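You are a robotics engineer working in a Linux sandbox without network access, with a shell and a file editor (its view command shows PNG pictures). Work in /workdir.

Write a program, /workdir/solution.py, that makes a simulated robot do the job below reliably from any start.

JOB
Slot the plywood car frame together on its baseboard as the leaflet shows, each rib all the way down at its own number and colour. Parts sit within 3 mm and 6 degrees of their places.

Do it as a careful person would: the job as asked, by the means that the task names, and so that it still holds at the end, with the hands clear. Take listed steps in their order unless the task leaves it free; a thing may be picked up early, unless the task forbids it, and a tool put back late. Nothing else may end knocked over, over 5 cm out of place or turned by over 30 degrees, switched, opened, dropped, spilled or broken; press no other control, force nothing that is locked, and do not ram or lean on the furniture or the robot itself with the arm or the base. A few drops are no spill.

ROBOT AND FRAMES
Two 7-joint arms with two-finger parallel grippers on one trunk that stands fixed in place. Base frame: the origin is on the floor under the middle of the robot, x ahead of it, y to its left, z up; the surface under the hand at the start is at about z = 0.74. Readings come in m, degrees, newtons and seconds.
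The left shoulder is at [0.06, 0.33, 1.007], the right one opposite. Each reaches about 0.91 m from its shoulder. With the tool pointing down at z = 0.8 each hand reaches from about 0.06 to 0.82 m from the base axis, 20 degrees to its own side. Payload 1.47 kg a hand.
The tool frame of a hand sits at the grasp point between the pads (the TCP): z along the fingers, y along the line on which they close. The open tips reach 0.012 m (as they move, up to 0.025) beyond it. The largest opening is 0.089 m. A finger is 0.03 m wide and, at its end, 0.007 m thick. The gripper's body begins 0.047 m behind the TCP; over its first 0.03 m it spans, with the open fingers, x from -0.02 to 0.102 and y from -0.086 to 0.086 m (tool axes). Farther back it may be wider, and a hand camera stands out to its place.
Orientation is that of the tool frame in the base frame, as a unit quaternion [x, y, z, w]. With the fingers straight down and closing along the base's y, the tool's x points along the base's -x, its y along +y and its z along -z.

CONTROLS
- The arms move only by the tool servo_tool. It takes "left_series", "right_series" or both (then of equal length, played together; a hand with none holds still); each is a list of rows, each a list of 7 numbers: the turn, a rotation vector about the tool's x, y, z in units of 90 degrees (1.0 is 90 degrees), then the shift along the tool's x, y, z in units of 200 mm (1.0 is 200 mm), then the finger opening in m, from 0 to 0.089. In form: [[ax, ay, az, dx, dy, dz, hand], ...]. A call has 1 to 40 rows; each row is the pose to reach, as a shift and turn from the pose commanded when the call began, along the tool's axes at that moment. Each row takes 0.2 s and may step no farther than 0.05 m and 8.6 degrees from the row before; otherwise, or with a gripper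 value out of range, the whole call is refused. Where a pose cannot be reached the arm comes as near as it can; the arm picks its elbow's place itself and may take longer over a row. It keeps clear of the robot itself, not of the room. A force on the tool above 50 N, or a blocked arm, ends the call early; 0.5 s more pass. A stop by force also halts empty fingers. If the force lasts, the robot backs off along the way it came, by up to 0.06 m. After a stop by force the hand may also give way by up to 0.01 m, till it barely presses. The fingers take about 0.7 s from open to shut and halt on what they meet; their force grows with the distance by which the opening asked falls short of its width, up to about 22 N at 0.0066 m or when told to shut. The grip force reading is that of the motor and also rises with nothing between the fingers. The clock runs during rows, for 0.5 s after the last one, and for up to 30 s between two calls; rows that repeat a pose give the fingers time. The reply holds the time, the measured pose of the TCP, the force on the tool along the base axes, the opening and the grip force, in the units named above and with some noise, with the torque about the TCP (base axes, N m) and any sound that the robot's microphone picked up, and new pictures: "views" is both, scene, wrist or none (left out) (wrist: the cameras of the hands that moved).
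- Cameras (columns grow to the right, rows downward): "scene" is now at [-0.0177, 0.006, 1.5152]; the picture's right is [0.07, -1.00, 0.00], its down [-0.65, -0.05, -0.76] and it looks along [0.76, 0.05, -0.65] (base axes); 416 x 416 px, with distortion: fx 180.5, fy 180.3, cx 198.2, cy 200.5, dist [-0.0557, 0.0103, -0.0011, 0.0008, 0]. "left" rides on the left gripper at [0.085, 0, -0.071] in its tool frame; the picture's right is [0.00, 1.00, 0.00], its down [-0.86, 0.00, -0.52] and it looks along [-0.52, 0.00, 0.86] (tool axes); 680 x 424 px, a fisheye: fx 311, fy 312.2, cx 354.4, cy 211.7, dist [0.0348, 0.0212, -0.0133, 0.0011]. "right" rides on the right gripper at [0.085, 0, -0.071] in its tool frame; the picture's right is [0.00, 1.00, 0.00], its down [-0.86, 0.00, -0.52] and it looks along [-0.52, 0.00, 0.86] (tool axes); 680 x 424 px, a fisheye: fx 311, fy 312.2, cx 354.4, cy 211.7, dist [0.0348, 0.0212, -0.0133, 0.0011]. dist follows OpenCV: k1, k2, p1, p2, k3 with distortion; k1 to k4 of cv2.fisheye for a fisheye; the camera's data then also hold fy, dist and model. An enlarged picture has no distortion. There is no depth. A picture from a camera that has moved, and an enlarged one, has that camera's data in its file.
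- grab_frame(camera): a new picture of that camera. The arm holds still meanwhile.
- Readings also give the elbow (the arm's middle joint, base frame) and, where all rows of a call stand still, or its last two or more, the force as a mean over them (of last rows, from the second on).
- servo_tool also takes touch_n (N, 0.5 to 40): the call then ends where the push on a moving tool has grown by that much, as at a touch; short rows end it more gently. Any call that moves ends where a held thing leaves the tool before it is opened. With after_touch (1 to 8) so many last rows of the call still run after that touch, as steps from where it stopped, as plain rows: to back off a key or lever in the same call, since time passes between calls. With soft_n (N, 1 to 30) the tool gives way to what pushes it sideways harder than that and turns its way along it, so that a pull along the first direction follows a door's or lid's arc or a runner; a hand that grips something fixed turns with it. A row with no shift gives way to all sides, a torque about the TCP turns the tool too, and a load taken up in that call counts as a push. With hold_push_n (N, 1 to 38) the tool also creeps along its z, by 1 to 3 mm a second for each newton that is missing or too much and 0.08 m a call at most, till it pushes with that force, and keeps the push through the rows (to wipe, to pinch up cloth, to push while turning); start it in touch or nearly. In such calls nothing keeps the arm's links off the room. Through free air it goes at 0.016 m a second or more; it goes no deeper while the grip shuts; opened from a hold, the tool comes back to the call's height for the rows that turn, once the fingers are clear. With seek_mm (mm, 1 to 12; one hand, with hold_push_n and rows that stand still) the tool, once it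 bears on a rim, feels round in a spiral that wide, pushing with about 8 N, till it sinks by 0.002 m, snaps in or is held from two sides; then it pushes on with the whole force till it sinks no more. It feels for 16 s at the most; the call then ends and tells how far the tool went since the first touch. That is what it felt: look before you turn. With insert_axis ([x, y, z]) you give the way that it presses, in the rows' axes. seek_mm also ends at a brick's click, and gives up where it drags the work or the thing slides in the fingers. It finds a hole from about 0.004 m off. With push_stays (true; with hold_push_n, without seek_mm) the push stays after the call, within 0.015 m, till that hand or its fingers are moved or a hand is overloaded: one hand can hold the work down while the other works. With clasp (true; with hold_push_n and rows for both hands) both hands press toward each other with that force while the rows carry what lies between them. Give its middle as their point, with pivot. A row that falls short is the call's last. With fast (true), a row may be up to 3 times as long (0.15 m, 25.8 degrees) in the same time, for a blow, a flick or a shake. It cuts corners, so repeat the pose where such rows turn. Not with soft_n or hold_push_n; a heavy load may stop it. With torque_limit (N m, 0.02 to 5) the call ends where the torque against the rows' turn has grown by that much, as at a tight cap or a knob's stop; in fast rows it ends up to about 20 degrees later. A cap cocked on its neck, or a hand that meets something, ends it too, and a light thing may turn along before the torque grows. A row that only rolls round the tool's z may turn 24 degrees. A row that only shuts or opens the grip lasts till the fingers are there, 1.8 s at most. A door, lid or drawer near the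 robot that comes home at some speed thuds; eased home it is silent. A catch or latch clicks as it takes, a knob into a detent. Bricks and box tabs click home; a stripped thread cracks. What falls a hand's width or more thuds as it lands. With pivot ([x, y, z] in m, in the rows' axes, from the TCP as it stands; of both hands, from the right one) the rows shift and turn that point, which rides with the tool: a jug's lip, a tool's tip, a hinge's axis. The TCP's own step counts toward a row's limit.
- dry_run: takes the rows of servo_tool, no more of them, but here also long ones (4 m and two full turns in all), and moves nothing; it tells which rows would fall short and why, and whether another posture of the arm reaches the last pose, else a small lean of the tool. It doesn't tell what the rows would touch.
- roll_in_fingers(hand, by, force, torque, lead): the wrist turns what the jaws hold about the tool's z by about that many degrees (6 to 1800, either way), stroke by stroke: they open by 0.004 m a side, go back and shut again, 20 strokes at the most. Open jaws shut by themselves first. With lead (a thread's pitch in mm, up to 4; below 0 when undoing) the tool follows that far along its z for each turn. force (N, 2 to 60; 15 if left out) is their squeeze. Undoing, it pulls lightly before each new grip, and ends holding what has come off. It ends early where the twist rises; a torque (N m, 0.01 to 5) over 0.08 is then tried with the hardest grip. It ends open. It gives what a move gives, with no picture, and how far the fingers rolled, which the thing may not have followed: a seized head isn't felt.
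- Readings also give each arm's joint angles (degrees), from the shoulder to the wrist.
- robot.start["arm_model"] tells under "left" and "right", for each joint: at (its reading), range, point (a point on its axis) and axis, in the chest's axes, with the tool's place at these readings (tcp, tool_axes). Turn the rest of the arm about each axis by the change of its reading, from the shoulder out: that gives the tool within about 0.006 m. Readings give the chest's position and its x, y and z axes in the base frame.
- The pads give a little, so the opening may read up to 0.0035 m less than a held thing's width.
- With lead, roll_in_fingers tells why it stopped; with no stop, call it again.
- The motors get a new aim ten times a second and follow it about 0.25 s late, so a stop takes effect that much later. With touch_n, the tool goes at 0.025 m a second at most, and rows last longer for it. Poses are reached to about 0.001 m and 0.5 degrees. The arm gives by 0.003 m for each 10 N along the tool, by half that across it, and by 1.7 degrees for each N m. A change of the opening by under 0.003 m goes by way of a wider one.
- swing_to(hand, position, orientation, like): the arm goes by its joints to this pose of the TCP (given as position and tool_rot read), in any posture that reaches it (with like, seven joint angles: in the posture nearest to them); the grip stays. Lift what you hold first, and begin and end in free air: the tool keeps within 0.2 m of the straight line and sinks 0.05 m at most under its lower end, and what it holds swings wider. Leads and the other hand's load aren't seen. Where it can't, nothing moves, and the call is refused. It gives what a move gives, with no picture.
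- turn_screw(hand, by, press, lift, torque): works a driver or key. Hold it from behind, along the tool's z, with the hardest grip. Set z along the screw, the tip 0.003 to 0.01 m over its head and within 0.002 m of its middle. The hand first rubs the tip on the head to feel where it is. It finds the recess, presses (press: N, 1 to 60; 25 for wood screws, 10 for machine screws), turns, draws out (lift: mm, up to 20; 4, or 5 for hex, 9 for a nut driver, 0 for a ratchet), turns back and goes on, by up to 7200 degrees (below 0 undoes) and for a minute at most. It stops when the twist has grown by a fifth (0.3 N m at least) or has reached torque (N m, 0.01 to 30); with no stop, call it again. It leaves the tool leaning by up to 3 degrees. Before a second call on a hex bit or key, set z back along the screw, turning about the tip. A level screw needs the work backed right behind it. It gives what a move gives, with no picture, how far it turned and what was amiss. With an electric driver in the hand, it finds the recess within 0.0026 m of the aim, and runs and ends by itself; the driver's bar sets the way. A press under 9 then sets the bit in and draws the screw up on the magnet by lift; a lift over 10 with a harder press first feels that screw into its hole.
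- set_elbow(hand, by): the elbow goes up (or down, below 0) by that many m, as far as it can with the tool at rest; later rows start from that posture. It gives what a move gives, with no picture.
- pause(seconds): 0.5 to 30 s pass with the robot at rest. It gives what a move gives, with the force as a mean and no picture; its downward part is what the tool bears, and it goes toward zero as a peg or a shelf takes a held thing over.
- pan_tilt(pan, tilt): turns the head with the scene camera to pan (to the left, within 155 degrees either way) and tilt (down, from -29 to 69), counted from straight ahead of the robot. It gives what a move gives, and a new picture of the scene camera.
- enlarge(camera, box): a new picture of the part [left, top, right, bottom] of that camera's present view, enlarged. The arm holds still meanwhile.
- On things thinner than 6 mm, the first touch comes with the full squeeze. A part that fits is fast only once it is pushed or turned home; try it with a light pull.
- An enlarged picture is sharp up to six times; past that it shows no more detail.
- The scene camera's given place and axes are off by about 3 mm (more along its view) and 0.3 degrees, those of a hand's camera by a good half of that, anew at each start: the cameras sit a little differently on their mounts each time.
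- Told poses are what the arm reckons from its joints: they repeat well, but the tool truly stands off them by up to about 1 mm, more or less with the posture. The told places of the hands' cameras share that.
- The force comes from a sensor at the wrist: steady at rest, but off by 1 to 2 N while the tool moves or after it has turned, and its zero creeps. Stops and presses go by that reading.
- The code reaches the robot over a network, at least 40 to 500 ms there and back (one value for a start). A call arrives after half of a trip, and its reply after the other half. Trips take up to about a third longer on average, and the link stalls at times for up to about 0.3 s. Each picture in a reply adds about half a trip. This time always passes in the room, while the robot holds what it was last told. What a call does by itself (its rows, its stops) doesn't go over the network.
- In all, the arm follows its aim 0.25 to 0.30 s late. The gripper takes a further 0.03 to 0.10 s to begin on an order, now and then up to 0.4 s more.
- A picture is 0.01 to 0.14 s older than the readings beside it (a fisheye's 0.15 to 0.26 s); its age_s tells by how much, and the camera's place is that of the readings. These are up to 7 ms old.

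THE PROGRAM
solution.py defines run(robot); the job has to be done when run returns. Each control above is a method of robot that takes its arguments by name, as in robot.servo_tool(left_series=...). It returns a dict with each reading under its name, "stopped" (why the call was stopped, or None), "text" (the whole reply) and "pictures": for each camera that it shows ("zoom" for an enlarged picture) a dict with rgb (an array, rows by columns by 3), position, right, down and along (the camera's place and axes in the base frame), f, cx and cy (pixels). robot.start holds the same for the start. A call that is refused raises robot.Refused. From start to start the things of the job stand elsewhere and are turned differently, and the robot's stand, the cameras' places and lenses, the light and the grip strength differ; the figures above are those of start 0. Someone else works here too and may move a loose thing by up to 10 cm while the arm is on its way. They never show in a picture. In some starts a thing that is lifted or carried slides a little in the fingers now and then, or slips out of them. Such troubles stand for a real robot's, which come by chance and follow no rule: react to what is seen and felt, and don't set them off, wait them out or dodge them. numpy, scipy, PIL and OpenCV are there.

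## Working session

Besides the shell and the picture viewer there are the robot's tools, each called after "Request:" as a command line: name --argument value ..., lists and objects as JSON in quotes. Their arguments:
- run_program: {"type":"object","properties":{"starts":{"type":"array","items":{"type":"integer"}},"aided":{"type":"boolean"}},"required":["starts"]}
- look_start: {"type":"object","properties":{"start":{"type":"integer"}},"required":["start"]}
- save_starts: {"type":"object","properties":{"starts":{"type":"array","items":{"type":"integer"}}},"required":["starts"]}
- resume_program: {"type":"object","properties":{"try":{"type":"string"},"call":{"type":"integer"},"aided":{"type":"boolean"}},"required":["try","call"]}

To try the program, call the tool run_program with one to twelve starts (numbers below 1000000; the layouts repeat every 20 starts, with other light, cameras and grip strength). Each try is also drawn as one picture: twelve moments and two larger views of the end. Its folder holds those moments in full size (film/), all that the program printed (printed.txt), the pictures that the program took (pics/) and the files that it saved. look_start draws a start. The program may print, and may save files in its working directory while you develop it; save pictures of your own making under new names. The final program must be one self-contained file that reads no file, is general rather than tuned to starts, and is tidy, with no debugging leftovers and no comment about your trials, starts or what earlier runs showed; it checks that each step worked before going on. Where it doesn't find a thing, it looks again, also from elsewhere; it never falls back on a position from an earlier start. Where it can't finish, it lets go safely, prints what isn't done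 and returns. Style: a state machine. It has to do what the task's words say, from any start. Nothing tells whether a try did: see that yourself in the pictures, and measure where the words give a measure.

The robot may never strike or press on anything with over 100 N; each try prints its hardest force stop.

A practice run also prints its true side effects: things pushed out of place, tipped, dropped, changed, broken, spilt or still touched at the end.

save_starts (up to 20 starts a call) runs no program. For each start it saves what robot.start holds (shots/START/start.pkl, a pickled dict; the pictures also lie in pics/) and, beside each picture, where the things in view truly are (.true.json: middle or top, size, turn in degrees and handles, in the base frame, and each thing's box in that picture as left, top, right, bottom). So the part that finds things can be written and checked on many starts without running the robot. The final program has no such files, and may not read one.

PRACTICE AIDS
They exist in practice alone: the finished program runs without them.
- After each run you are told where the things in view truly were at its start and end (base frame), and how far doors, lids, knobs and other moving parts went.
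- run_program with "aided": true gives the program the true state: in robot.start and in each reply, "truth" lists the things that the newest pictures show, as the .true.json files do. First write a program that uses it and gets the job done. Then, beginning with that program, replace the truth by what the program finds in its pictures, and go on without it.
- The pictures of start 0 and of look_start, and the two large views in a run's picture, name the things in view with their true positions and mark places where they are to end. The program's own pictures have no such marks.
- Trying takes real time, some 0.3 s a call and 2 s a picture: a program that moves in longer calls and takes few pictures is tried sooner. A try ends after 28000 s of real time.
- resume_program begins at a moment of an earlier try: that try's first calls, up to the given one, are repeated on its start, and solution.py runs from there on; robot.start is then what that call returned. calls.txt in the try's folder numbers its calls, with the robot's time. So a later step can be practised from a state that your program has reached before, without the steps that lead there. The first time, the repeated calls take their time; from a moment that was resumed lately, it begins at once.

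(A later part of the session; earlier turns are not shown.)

```bash
cd /workdir && for f in rp.py rs.py mock1.py sv.py t17.py lean.py devlib2.py; do echo "#### $f"; cat $f; done; ls runs | tail -30; ls runs/018_start25
```

```text
#### rp.py
import pickle,numpy as np,importlib.util,os,sys,cv2,copy
from sheet import sheet
sp=importlib.util.spec_from_file_location('s','/workdir/solution.py');m=importlib.util.module_from_spec(sp);sp.loader.exec_module(m)
np.set_printoptions(precision=2,suppress=True,linewidth=200)
class End(BaseException):pass
def loadlog(run):
    import gzip,glob
    st,log=pickle.load(gzip.open(f'/workdir/runs/{run}/log.pkl.gz','rb'))
    fs=sorted((f for f in glob.glob(f'/workdir/runs/{run}/pics/*.png')),key=lambda f:int(os.path.basename(f).split('_')[0]))
    for n,p in st['pictures'].items(): p['rgb']=cv2.imread(f'/workdir/runs/{run}/pics/000_{n}.png')[...,::-1].copy()
    fs=[f for f in fs if '/000_' not in f]
    for _,_,r in log:
        for n,p in r.get('pictures',{}).items():
            f=fs.pop(0);assert f.endswith(n+'.png'),(f,n);p['rgb']=cv2.imread(f)[...,::-1].copy()
    return st,log
class R:
    replay=1
    class Refused(Exception):pass
    def __init__(s,run,upto): s.start,s.log=loadlog(run);s.k=0;s.upto=upto
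    def __getattr__(s,n):
        def call(**kw):
            if s.k>=min(s.upto,len(s.log)): raise End
            if s.log[s.k][0]!=n: print('DIVERGED',s.k+1,n,s.log[s.k][0]);raise End
            s.k+=1;r=dict(s.log[s.k-1][2]);r['pictures']={k:dict(v) for k,v in r.get('pictures',{}).items()};return r
        return call
def replay(run,upto=10**6,show=True):
    J=[];m.HOOK=lambda j,s:J.append(j);os.chdir('/tmp');m.__dict__.pop('print',None)
    try: m.run(R(run,upto))
    except End: pass
    os.chdir('/workdir')
    if show: print(open('/tmp/dev.txt').read())
    return J[0]
def view_at(log,k,job):
    """View of call number k (1-based) with the hands where they were."""
    last=[r for _,_,r in log[:k] if 'left_position' in r][-1]
    for a in job.arms: a.read(last)
    (n,p),=log[k-1][2]['pictures'].items()
    cam=copy.copy(job.head_camera) if n in('zoom','scene') else job.arms[n=='right'].camera
    return m.View(p,cam,job.arms[0].room()+job.arms[1].room())
def draw(view,outlines=None,s=2,crop=False):
    im=cv2.resize(view.data['rgb'][...,::-1],None,fx=s,fy=s,interpolation=cv2.INTER_CUBIC);P=[]
    for o in m.fit.outlines if outlines is None else outlines:
        if o.view is not view: continue
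        px=o.linearise()[0];e,sc,_=o.misfit();P.append(px)
        for q,ee,w,k in zip(px,e,o.weight,sc):
            c=(0,0,255) if w==0 else (0,255,0) if abs(ee)<max(.9,k*.0005) else (255,0,255)
            cv2.circle(im,(int(round((q[0]+.5)*s*16-8)),int(round((q[1]+.5)*s*16-8))),18,c,-1,cv2.LINE_AA,4)
    if crop and P:
        P=np.vstack(P)*s;c=(P.min(0)+P.max(0))/2;h=max(100,np.ptp(P,axis=0).max()/2+30)
        im=cv2.getRectSubPix(im,(int(2*h),int(2*h)),tuple(map(float,c)))
    return im
def pics(run): 
    return [(k+1,list(r['pictures'])[0]) for k,(n,_,r) in enumerate(loadlog(run)[1]) if r.get('pictures')]
def true_pose(job,log,k,name):
    for _,_,r in log[:k][::-1]:
        c=[e for e in r.get('truth',[]) if e['name'].startswith(name)]
        if c: return [m.level(*e['centre'][:2],e['foot_top_z'][0],np.radians(e['yaw'])) for e in c]
if __name__=='__main__': replay(sys.argv[1],int(sys.argv[2]) if len(sys.argv)>2 else 10**6)
#### rs.py
"""Rebuilds the job's state at an align/verify step from a log without replaying the vision."""
from rp import *
import re
def state(run,k,name):
    st,log=loadlog(run);r=R.__new__(R);r.start=st;j=m.Job(r)
    cams=[[np.array(x.split(),float) for x in re.findall(r'\[(.*?)\]',l)] for l in open(f'/workdir/runs/{run}/dev.txt') if l.startswith('   cam')]
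    for c,(p,t,w) in zip((j.arms[0].camera,j.arms[1].camera,j.head_camera),cams): c.pose=m.pose(p*1e-3,np.radians(t));c.white=w
    T={}
    for _,_,x in log[:k]:
        for e in x.get('truth',[]): T[e['name']]=e
    j.board.pose=m.level(*T['grooved baseboard']['centre'][:2],.772)
    while not j.todo[0].name.startswith(name):
        p=j.todo.pop(0);j.board.pieces.append((p.shape,p.seat))
    e=T[name+' taped rib'];j.part.pose=m.level(*e['centre'][:2],e['centre'][2]-j.part.shape.middle[2])
    return j,log,e
#### mock1.py
import pickle,numpy as np,importlib.util,os,sys,json,glob
from scipy.spatial.transform import Rotation as Ro
os.chdir('/tmp')
sp=importlib.util.spec_from_file_location('s','/workdir/solution.py');m=importlib.util.module_from_spec(sp);sp.loader.exec_module(m)
class R:
    replay=1
    class Refused(Exception):pass
    def __init__(s,st):
        s.start=st;s.r=dict(st);s.k={h:m.Kinematics(st,h) for h in('left','right')};s.t=0;s.n=0
        s.p={h:m.pose(st[h+'_position'],Ro.from_quat(st[h+'_tool_rot']).as_rotvec()) for h in s.k}
    def put(s,h,p,check=True):
        s.p[h]=p;s.r[h+'_position']=p[:3,3];s.r[h+'_tool_rot']=Ro.from_matrix(p[:3,:3]).as_quat()
        b=m.LEAST_ELBOW_BEND;m.LEAST_ELBOW_BEND=.3;q=s.k[h].inverse(p);m.LEAST_ELBOW_BEND=b
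        if q is None: print('   far',h,p[:3,3].round(3),s.n)
        else: s.r[h+'_joint angles']=np.degrees(q)
        d=np.linalg.norm((s.p['left']-s.p['right'])[:2,3])
        if d<.19: print('   close',round(d,3),s.n)
    def reply(s,stop=None): s.n+=1;s.r.update(stopped=stop,text='',clock=s.t);return dict(s.r,pictures={})
    def swing_to(s,hand,position,orientation,like): s.t+=3.5;s.put(hand,m.pose(position,Ro.from_quat(orientation).as_rotvec()));return s.reply()
    def servo_tool(s,**kw):
        for h in s.k:
            rows=kw.get(h+'_series')
            if rows is None: continue
            assert 1<=len(rows)<=40;p0=last=s.p[h]
            for k,r in enumerate(rows):
                p=p0@m.pose(np.array(r[3:6])*.2,np.array(r[:3])*np.pi/2);d,a=m.gap(p,last);assert d<=.05 and a<=8.6,(d,a);last=p;s.t+=.2
                if k%3==0 or k==len(rows)-1: s.put(h,p)
            s.r[h+'_grip_width']=max(.006,rows[-1][6])
        s.t+=.5;return s.reply()
    def pause(s,seconds): s.t+=seconds;return s.reply()
    def grab_frame(s,camera): s.n+=1;return dict(pictures={camera:dict(s.start['pictures'][camera])},text='')
    def enlarge(s,camera,box): s.n+=1;assert min(box)>=0 and max(box)<=416;return dict(pictures={'zoom':dict(s.start['pictures']['scene'])},text='')
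for n in map(int,sys.argv[1:]):
    st=pickle.load(open(f'/workdir/shots/{n}/start.pkl','rb'))
    c=[e for f in glob.glob(f'/workdir/shots/{n}/pics/*true.json') for e in json.load(open(f))['things'] if e['name']=='blue taped rib'][0]['centre'];bx,by=c[0]-.035,c[1]-.245
    Y=dict(zip(('first','second')+m.COLOURS,(.19,-.19,.29,-.335,-.245,.38,-.29,.245,-.38,.335)))
    def find(b,*a):
        n=getattr(b,'name','board').split()[0]
        b.pose=m.level(bx,by,.772) if n=='board' else m.level(bx+.153,by+Y[n],.752,-np.pi/2) if n in('first','second') else m.level(bx+.035,by+Y[n],.752);return True
    m.find=find;m.guesses=lambda b,*a:(find(b),[b.pose])[1];m.wrong_colour=lambda*a:False;m.standing_poses=lambda*a:None;m.settle=lambda*a:1;m.fit=lambda*a:[1]
    m.print=lambda *a:None if 'in its' in a[0] else print(*a)
    r=R(st);m.run(r);print([l.split()[3:5]+l.split()[-2:] for l in open('/tmp/dev.txt') if 'grasp>' in l and 'lean=0' not in l]);print(n,round(bx,3),round(by,3),'t',round(r.t),'calls',r.n)
#### sv.py
"""Offline survey on a run's saved pictures."""
from rp import *
import json,glob,time
from scipy.spatial.transform import Rotation as Ro
def picfiles(run): return sorted((f[:-4] for f in glob.glob(f'/workdir/runs/{run}/pics/*.png')),key=lambda f:int(os.path.basename(f).split('_')[0]))
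def pic(f):
    d=json.load(open(f+'.json'));d['rgb']=cv2.imread(f+'.png')[...,::-1].copy();return d
class M:
    class Refused(Exception):pass
    def __init__(s,run):
        s.n=int(run.split('start')[1]);s.start=st=pickle.load(open(f'/workdir/shots/{s.n}/start.pkl','rb'));s.r=dict(st);s.fs=[f for f in picfiles(run) if '/000_' not in f]
        s.k={h:m.Kinematics(st,h) for h in('left','right')};s.p={h:m.pose(st[h+'_position'],Ro.from_quat(st[h+'_tool_rot']).as_rotvec()) for h in s.k}
    def put(s,h,p):
        s.p[h]=p;s.r[h+'_position']=p[:3,3];s.r[h+'_tool_rot']=Ro.from_matrix(p[:3,:3]).as_quat();q=s.k[h].inverse(p)
        if q is not None:s.r[h+'_joint angles']=np.degrees(q)
        return dict(s.r,stopped=None,text='')
    def swing_to(s,hand,position,orientation,like): return s.put(hand,m.pose(position,Ro.from_quat(orientation).as_rotvec()))
    def servo_tool(s,**kw):
        h='left' if 'left_series' in kw else 'right';r=kw[h+'_series'][-1];s.r[h+'_grip_width']=r[6]
        return s.put(h,s.p[h]@m.pose(np.array(r[3:6])*.2,np.array(r[:3])*np.pi/2))
    def pause(s,seconds): return s.r
    def grab_frame(s,camera): return dict(pictures={camera:pic(s.fs.pop(0))})
    def enlarge(s,camera,box): return dict(pictures={'zoom':pic(s.fs.pop(0))})
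def truth(n):
    c=[e for f in glob.glob(f'/workdir/shots/{n}/pics/*true.json') for e in json.load(open(f))['things'] if e['name']=='blue taped rib'][0]['centre'];bx,by=c[0]-.035,c[1]-.245
    Y=dict(zip(('first','second')+m.COLOURS,(.19,-.19,.29,-.335,-.245,.38,-.29,.245,-.38,.335)))
    return {n:m.level(bx+.153,by+Y[n],.752,-np.pi/2) if n in('first','second') else m.level(bx+.035,by+Y[n],.752) for n in Y}
if __name__=='__main__':
  for run in sys.argv[1:]:
    r=M(run);j=m.Job(r);T=truth(r.n);t=time.time();rec={}
    _f=m.find
    def f(b,*a):
        m.SHARES.clear();x=_f(b,*a);rec[getattr(b,'name','board')]=np.round(sorted(m.SHARES)[::-1],2).tolist();return x
    m.find=f;j.survey();m.find=_f;print(run,round(time.time()-t))
    for p in j.todo:
        n=p.name.split()[0];print('  ',n,None if p.pose is None else m.f1((p.pose-T[n])[:3,3]*1e3),rec.get(p.name))
#### t17.py
from rp import *
ims=[]
def grab(run,upto):
    rec=[];_f=m.fit
    def f(views,*a,**k):
        r=_f(views,*a,**k);rec.append((views,f.outlines,[[o.view is v and len(o.points) for o in f.outlines] for v in views],r,[draw(v,f.outlines,s=2 if v.rgb.shape[0]<500 else 1.5,crop=True) for v in views] if J[0].spy.n>=upto else None));return r
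    m.fit=f;J=[];m.HOOK=lambda j,s:J.append(j);os.chdir('/tmp');m.__dict__.pop('print',None)
    try: m.run(R(run,upto))
    except End: pass
    os.chdir('/workdir');m.fit=_f
    return [r for r in rec if r[-1]]
if __name__=='__main__':
  for a in sys.argv[1:]:
    run,k,*sel=a.split(':');rec=grab(run,int(k));print(a,[(r[2],r[3]) for r in rec])
    for i in map(int,sel): ims+=rec[i][-1]
  sheet(ims,'v/a.png',min(3,len(ims)),620)
#### lean.py
import gzip,pickle,numpy as np,re,glob,sys
def L(r): return pickle.load(gzip.open(f'{r}/log.pkl.gz'))
for r in sorted(glob.glob(f'runs/{sys.argv[1]}_*')):
    st,log=L(r);out=[]
    for l in open(r+'/dev.txt'):
        if 'verify>' in l:
            k=int(l.split()[0].split('-')[1]);T=log[k-1][2]['truth'];b=[e for e in T if 'groo' in e['name']]
            if not b: continue
            b=b[0]['centre'];P=sorted([(e['centre'][0]-b[0],e.get('tilt',0)) for e in T if 'prof' in e['name'] and abs(e['centre'][1]-b[1])<.02])
            out.append(l.split()[3][:3]+':'+','.join('%d/%d'%(round((x-np.sign(x)*.034)*1e3),t) for x,t in P))
    print(r[-7:],' '.join(out[1:12]))
#### devlib2.py
class Hand:
    def __init__(s,robot,side):
        s.robot=robot;s.side=side;s.kin=Kin(robot.start,side);s.grip=0.089;s.read(robot.start)
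    def read(s,r):
        h=s.side;s.r=r
        s.p=np.array(r[h+'_position']);s.R=R.from_quat(r[h+'_tool_rot']);s.F=np.array(r[h+'_wrist_force']);s.M=np.array(r[h+'_torque'])
        s.q=np.array(r[h+'_joint angles']);s.w=r[h+'_grip_width']
    def log(s,tag):
        r=s.r
        extra=[l for l in r['text'].split('\n') if not l.startswith(('clock','left_','right_','chest','head'))]
        print(f"{r['clock']:.1f} {s.side} {tag} p={s.p} rot={np.round((s.R*ori(180).inv()).as_euler('ZYX',degrees=True),2)} F={s.F} M={s.M} w={s.w} g={r[s.side+'_grasp_force']} q={s.q}",extra or '')
    def rel(s,d,w=np.zeros(3),grip=None,step=0.025,ang=7,hold=0,tag='rel',**kw):
        if grip is not None: s.grip=grip
        d=s.R.inv().apply(d);w=s.R.inv().apply(w)
        n=max(1,int(np.ceil(max(np.linalg.norm(d)/step,np.degrees(np.linalg.norm(w))/ang))))
        rows=[list(w*(i+1)/n/(np.pi/2))+list(d*(i+1)/n/0.2)+[s.grip] for i in range(n)]
        rows+=[rows[-1]]*hold
        r=s.robot.servo_tool(**{s.side+'_series':[[float(v) for v in x] for x in rows]},**kw)
        s.read(r);s.log(tag);return r
    def go(s,p,rot=None,tag='go',**kw):
        w=np.zeros(3) if rot is None else (rot*s.R.inv()).as_rotvec()
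        return s.rel(np.array(p)-s.p,w,tag=tag+str(np.round(p,4)),**kw)
    def swing(s,p,rot):
        q=s.kin.ik(np.array(p),rot)
        r=s.robot.swing_to(hand=s.side,position=[float(v) for v in p],orientation=[float(v) for v in rot.as_quat()],like=[float(v) for v in np.degrees(q)])
        s.read(r);s.log('swing'+str(np.round(np.degrees(q),1)));return r
    def pic(s,name):
        r=s.robot.grab_frame(camera=s.side);p=r['pictures'][s.side];p['tcp']=s.p;p['rot']=s.R.as_quat();p['truth']=r.get('truth');save(name,p);return p
def tr(r,name):
    for e in r.get('truth') or []:
        if name in e['name']: print('    truth',e['name'],e['centre'],e['yaw'],e['tilt'],e['foot_top_z'])
014_start2
014_start7
014_start9
015_start10
015_start4
015_start5
015_start6
016_start10
016_start4
016_start6
017_start10
017_start13
017_start19
017_start2
017_start4
017_start5
017_start6
017_start8
018_start20
018_start21
018_start22
018_start23
018_start24
018_start25
018_start26
018_start27
018_start28
018_start29
018_start30
018_start31
calls.txt
dev.txt
film
film.png
log.pkl.gz
pics
printed.txt
solution.py
```

View /workdir/runs/018_start25/film.png

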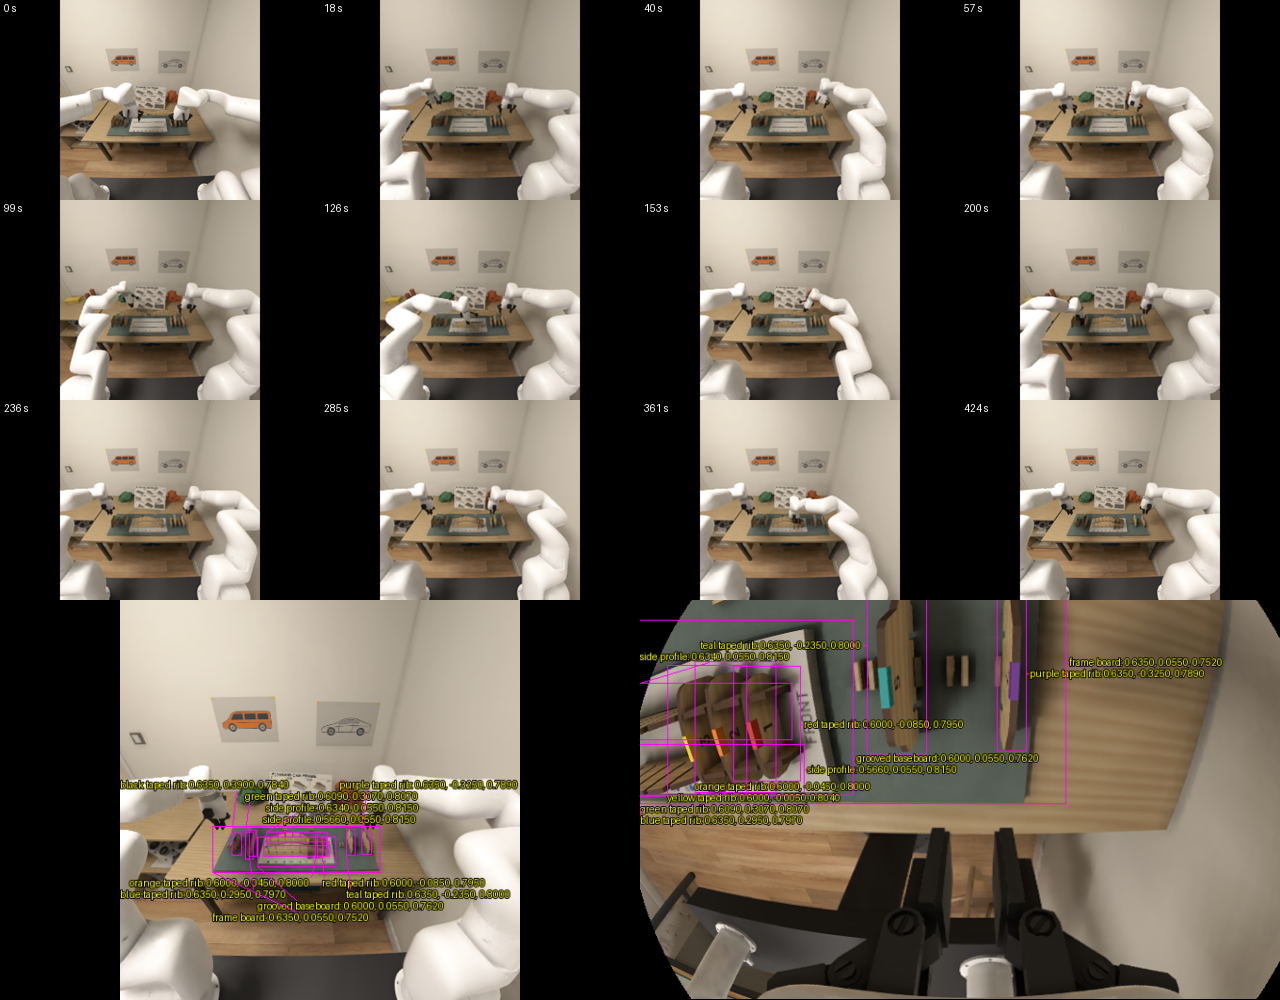

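```bash
cd /workdir && cat runs/018_start29/dev.txt | cut -c1-170 | head -110; cat runs/018_start29/printed.txt; python lean.py 018
```

```text
0-35 50s survey>locate first l sh[0.65, 0.65, 0.09, 0.09, 0.05, 0.05] board[0.2 -1.7 0.0 -0.1 0.0]
   first side profile [-1.4 -0.9 -1.8 -0.0 0.1]
   second side profile [-0.6 -1.2 -0.9 -0.0 0.1]
   red rib [-1.4 -1.1 0.0 -0.2 0.0]
   orange rib [-0.6 -1.0 0.6 -0.1 0.0]
   yellow rib [-0.4 -1.2 0.5 -0.2 0.0]
   green rib [-1.2 -1.1 -0.9 0.0 0.0]
   teal rib [-0.4 -1.3 -0.0 -0.1 0.0]
   blue rib [-1.2 -1.2 -1.0 -0.2 0.1]
   purple rib [-0.6 -0.9 0.4 -0.3 0.0]
   black rib [-1.3 -1.3 -0.5 -0.2 0.0]
   cam [0.1 1.4 -0.8] [0.3 -0.2 -0.3] [155.92516 146.44553 133.48515]
   cam [2.1 0.7 2.2] [0.1 -0.1 0.1] [190.94989 189.99323 180.90637]
   cam [3.8 -4.9 -1.6] [-0.5 0.1 -0.2] [244. 243. 235.]
35-42 84s locate>grasp first l sh[0.82] part[-1.7 -0.9 -0.6 -0.1 0.4]
42-44 90s grasp>lift first l sh[] w=0.006 up=-4.8 lean=0
44-45 93s lift>carry first l sh[] part[0.3 -1.9 -130.6 -0.1 0.4]
45-46 96s carry>align first l sh[]
46-54 102s align>insert first l sh[0.93, 0.94, 0.95, 0.9] part[-0.9 -1.1 -1.7 -0.2 0.1] board[-1.6 -1.7 -0.7 -0.1 0.0]
54-55 106s insert>release first l sh[] short=0.4 F=[-0.7  0.5  0.5]
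55-57 108s release>verify first l sh[]
The first side profile is in its place.
57-61 110s verify>locate first l sh[0.94, 0.91] part[-0.9 -1.0 -1.4 -0.4 0.4] board[-1.8 -1.6 -0.4 -0.1 0.0] seat[-0.3 0.8 -0.4][-0.1 -0.4 -0.3]
61-71 124s locate>grasp second r sh[0.82] part[-0.3 -1.7 -0.6 -0.1 0.4]
71-73 129s grasp>lift second r sh[] w=0.006 up=-5.0 lean=0
   STOP 74 132.3 stopped in row 13 (right hand): the held thing left the tool; the commanded pose is now th
73-74 132s lift>EXC second r sh[] part[-0.3 -0.7 -0.6 -0.1 0.4]
Trouble: the right arm was stopped on its way.
74-76 134s recover>search second r sh[]
76-90 150s search>locate second r sh[0.87, 0.87, 0.58, 0.22, 0.21, 0.29] part[-0.2 -1.5 -1.3 -0.1 0.1]
90-96 163s locate>grasp second r sh[0.8] part[-0.1 -1.6 -0.5 -0.1 0.4]
96-98 168s grasp>lift second r sh[] w=0.006 up=-5.3 lean=0
98-99 171s lift>carry second r sh[] part[0.9 -1.6 -130.5 -0.1 0.4]
99-100 173s carry>align second r sh[]
100-108 180s align>insert second r sh[0.8, 0.92, 0.88, 0.9] part[0.3 -2.6 -2.1 -0.3 0.2] board[0.5 -2.0 -0.9 -0.1 0.0]
108-109 183s insert>release second r sh[] short=-0.7 F=[ 0.  -0.3  0.1]
109-111 186s release>verify second r sh[]
The second side profile is in its place.
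111-115 188s verify>locate second r sh[0.8, 0.94] part[0.5 -1.7 -1.6 -0.2 0.3] board[0.3 -1.9 -0.3 -0.0 0.0] seat[-0.1 -0.1 -0.8][-0.2 -0.1 -0.2]
115-124 198s locate>grasp red l sh[0.74] part[-1.6 -1.3 0.5 -0.3 0.5]
124-126 205s grasp>lift red l sh[] w=0.006 up=11.9 lean=0
126-127 208s lift>carry red l sh[] part[-1.6 -0.3 -130.5 0.7 0.5]
127-128 211s carry>align red l sh[]
128-136 217s align>insert red l sh[0.81, 0.8, 0.81, 0.79] part[-1.5 -1.0 -0.9 -0.2 0.1] board[-1.2 -1.3 -0.7 -0.1 0.0]
136-137 224s insert>release red l sh[] short=-0.1 F=[-0.4  0.1  0.6]
137-139 226s release>verify red l sh[]
The red rib is in its place.
139-145 232s verify>locate red l sh[0.88, 0.79] part[-1.4 -1.8 -0.7 -0.2 0.3] board[-1.2 -1.6 -0.9 -0.1 0.0] seat[-0.0 -0.3 -0.2][-0.3 0.0 -0.1]
145-152 241s locate>grasp orange r sh[0.79] part[-0.7 -1.7 0.5 -0.2 0.5]
152-154 247s grasp>lift orange r sh[] w=0.006 up=9.8 lean=0
154-155 250s lift>carry orange r sh[] part[0.3 -0.7 -130.5 -0.2 0.5]
155-156 253s carry>align orange r sh[]
156-164 259s align>insert orange r sh[0.84, 0.83, 0.83, 0.8] part[-0.3 -1.6 0.4 -0.4 0.2] board[-0.3 -1.7 -0.7 -0.1 0.0]
164-165 266s insert>release orange r sh[] short=0.5 F=[-0.3 -0.1  0.5]
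165-167 268s release>verify orange r sh[]
The orange rib is in its place.
167-171 271s verify>locate orange r sh[0.72, 0.62] part[-0.7 -1.7 -0.5 -0.2 0.4] board[-0.4 -1.9 -0.5 -0.1 0.0] seat[0.0 0.3 -0.5][0.2 -0.3 -0.2]
171-177 277s locate>grasp yellow r sh[0.83] part[-0.8 -1.6 0.5 -0.2 0.3]
177-179 283s grasp>lift yellow r sh[] w=0.006 up=1.1 lean=0
179-180 286s lift>carry yellow r sh[] part[-0.8 -0.6 -130.5 -0.2 0.3]
180-181 288s carry>align yellow r sh[]
181-189 294s align>insert yellow r sh[0.81, 0.88, 0.8, 0.86] part[-0.7 -1.8 0.5 -0.3 0.3] board[-0.3 -1.6 -0.5 -0.0 0.0]
189-190 302s insert>release yellow r sh[] short=0.5 F=[-0.1 -0.1  0.3]
190-192 304s release>verify yellow r sh[]
The yellow rib is in its place.
192-196 307s verify>locate yellow r sh[0.73, 0.67] part[-0.9 -1.0 -0.5 -0.2 0.4] board[-0.0 -1.4 -0.6 -0.1 0.0] seat[0.4 0.3 -0.4][-0.2 -0.4 -0.1]
196-203 314s locate>grasp green l sh[0.72] part[-1.7 -1.4 0.5 -0.3 0.3]
203-205 320s grasp>lift green l sh[] w=0.006 up=-5.0 lean=0
205-206 323s lift>carry green l sh[] part[-1.7 -0.4 -130.5 -0.3 0.3]
206-207 326s carry>align green l sh[]
207-215 332s align>insert green l sh[0.82, 0.9, 0.83, 0.89] part[-1.8 -1.1 -1.1 0.1 0.1] board[-1.0 -1.3 -0.7 -0.1 0.0]
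215-217 342s insert>release green l sh[] short=0.1 F=[-0.4  0.1  0.2]
217-219 344s release>verify green l sh[]
The green rib is in its place.
219-223 347s verify>locate green l sh[0.82, 0.76] part[-2.1 -1.8 -0.3 0.1 0.2] board[-1.4 -1.7 -0.7 -0.0 0.0] seat[0.5 -0.1 -0.1][0.0 -0.2 0.1]
223-230 355s locate>grasp teal r sh[0.82] part[-1.0 -1.4 -0.0 -0.2 0.2]
230-232 360s grasp>lift teal r sh[] w=0.006 up=-4.5 lean=0
232-233 363s lift>carry teal r sh[] part[0.0 -0.4 -131.0 -0.2 0.2]
233-234 366s carry>align teal r sh[]
234-238 368s align>insert teal r sh[0.79, 0.82] part[-2.6 -0.9 3.6 -0.3 0.7] board[0.5 -1.7 -0.7 -0.0 0.0]
238-240 379s insert>release teal r sh[] short=0.8 F=[-0.3  0.  -0.5]
240-242 381s release>verify teal r sh[]
The teal rib is in its place.
242-248 386s verify>locate teal r sh[0.45, 0.55] part[-0.8 -1.3 -1.5 -0.2 0.1] board[0.7 -1.6 -0.7 -0.3 0.0] seat[-0.6 0.3 -0.9][-0.0 -0.1 0.1]
248-255 394s locate>grasp blue l sh[0.87] part[-1.8 -1.1 -0.0 -0.1 0.0]
255-257 400s grasp>lift blue l sh[] w=0.006 up=-4.8 lean=0
257-258 403s lift>carry blue l sh[] part[-0.8 -0.1 -131.0 -0.1 0.0]
258-259 405s carry>align blue l sh[]
259-267 411s align>insert blue l sh[0.5, 0.81, 0.51, 0.77] part[-1.2 -1.4 1.5 -0.3 0.4] board[-0.4 -1.5 -0.5 -0.2 0.0]
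267-269 421s insert>release blue l sh[] short=2.4 F=[-0.9  0.3 -0.1]
269-271 423s release>verify blue l sh[]
The blue rib is in its place.
271-275 425s verify>locate blue l sh[0.47, 0.78] part[-1.5 -1.7 -0.8 -0.2 0.3] board[-0.7 -1.3 -0.5 0.1 0.0] seat[0.4 -0.5 -0.3][-0.1 -0.3 -0.2]
275-282 433s locate>grasp purple r sh[0.81] part[-0.8 -1.5 0.5 -0.2 0.5]
282-284 439s grasp>lift purple r sh[] w=0.006 up=-5.4 lean=0
284-285 443s lift>carry purple r sh[] part[-0.8 -0.5 -130.5 -0.2 0.5]
285-286 446s carry>align purple r sh[]
286-294 452s align>insert purple r sh[0.5, 0.75, 0.49, 0.77] part[0.5 -1.4 2.1 -0.4 0.2] board[1.0 -1.4 -0.4 -0.2 0.0]
294-295 460s insert>release purple r sh[] short=2.1 F=[0.2 0.  0.2]
295-297 463s release>verify purple r sh[]
The purple rib is in its place.
297-301 465s verify>locate purple r sh[0.5, 0.53] part[-0.4 -1.4 -0.7 -0.2 0.2] board[0.4 -1.7 -0.5 0.0 0.0] seat[0.2 0.2 -0.8][-0.2 0.0 -0.2]
301-308 474s locate>grasp black l sh[0.76] part[-1.7 -1.4 -0.0 -0.3 0.4]
308-310 480s grasp>lift black l sh[] w=0.006 up=-5.2 lean=0
310-311 484s lift>carry black l sh[] part[-0.7 0.6 -130.0 -0.3 0.4]
311-312 486s carry>align black l sh[]
312-320 492s align>insert black l sh[0.53, 0.83, 0.52, 0.79] part[-0.8 -1.6 0.5 -0.1 0.3] board[-0.5 -1.2 -0.7 -0.2 0.0]
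320-321 499s insert>release black l sh[] short=1.3 F=[-0.7  0.  -0.4]
321-323 501s release>verify black l sh[]
The black rib is in its place.
   STOP 74 132.3 stopped in row 13 (right hand): the held thing left the tool; the commanded pose is now th
Trouble: the right arm was stopped on its way.
The frame is complete.
start20 sec:0/0,0/0 red:0/0,0/0 ora:0/0,0/0 yel:0/0,0/0 gre:0/0,0/0 tea:0/0,0/0 blu:0/0,0/0
start21 sec:0/0,0/0 red:0/0,0/0 ora:0/0,0/0 yel:0/0,0/0 gre:0/0,0/0 tea:0/0,0/0 blu:0/0,0/0 pur:0/0,0/0 bla:0/0,0/0
start22 sec:0/0,0/0 red:0/0,0/0 ora:0/0,0/0 yel:0/0,0/0 gre:0/0,0/0 tea:0/0,0/0 blu:0/0,0/0 pur:0/0,0/0 bla:0/0,0/0
start23 sec:0/0,0/0 red:0/0,0/0 ora:0/0,0/0 yel:0/0,0/0 gre:0/0,0/0 tea:0/0,0/0 blu:0/0,0/0 pur:0/0,0/0 pur:0/0,0/0 bla:0/0,0/0
start24 sec:0/0,0/0 red:0/0,0/0 ora:0/0,0/0 yel:-2/2,-2/2 yel:-2/2,-2/2 yel:-2/2,-2/2 yel:-2/2,-2/2 yel:-2/2,-2/2
start25 sec:0/0,0/0 red:0/0,0/0 ora:0/0,0/0 yel:0/0,0/0
start26 sec:0/0,0/0 red:0/0,0/0 ora:0/0,0/0 yel:0/0,0/0 gre:0/0,0/0 tea:0/0,0/0 blu:0/0,0/0 pur:0/0,-1/1 pur:0/0,-1/1 bla:0/0,0/0
start27 sec:0/0,0/0 red:0/0,0/0 ora:0/0,0/0 yel:0/0,0/0 gre:0/0,0/0 tea:0/0,0/0 blu:0/0,0/0
start28 sec:0/0,0/0 red:0/0,0/0 ora:0/0,0/0 yel:0/0,0/0 gre:0/0,0/0 tea:0/0,0/0 blu:0/0,0/0 pur:0/0,0/0
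start29 sec:0/0,0/0 red:0/0,0/0 ora:0/0,0/0 yel:0/0,0/0 gre:0/0,0/0 tea:2/2,2/2 blu:3/3,3/3 pur:2/2,2/2 bla:3/3,3/3
start30 sec:0/0,0/0 red:0/0,0/0 ora:0/0,0/0 yel:0/0,0/0 gre:0/0,0/0 tea:0/0,0/0 blu:0/0,0/0 pur:0/0,0/0 bla:0/0,0/0
start31 sec:0/0,0/0 red:0/0,0/0 ora:0/0,0/0 yel:0/0,0/0 gre:0/0,0/0 tea:0/0,0/0 blu:0/0,0/0 pur:0/0,0/0 bla:0/0,0/0
```

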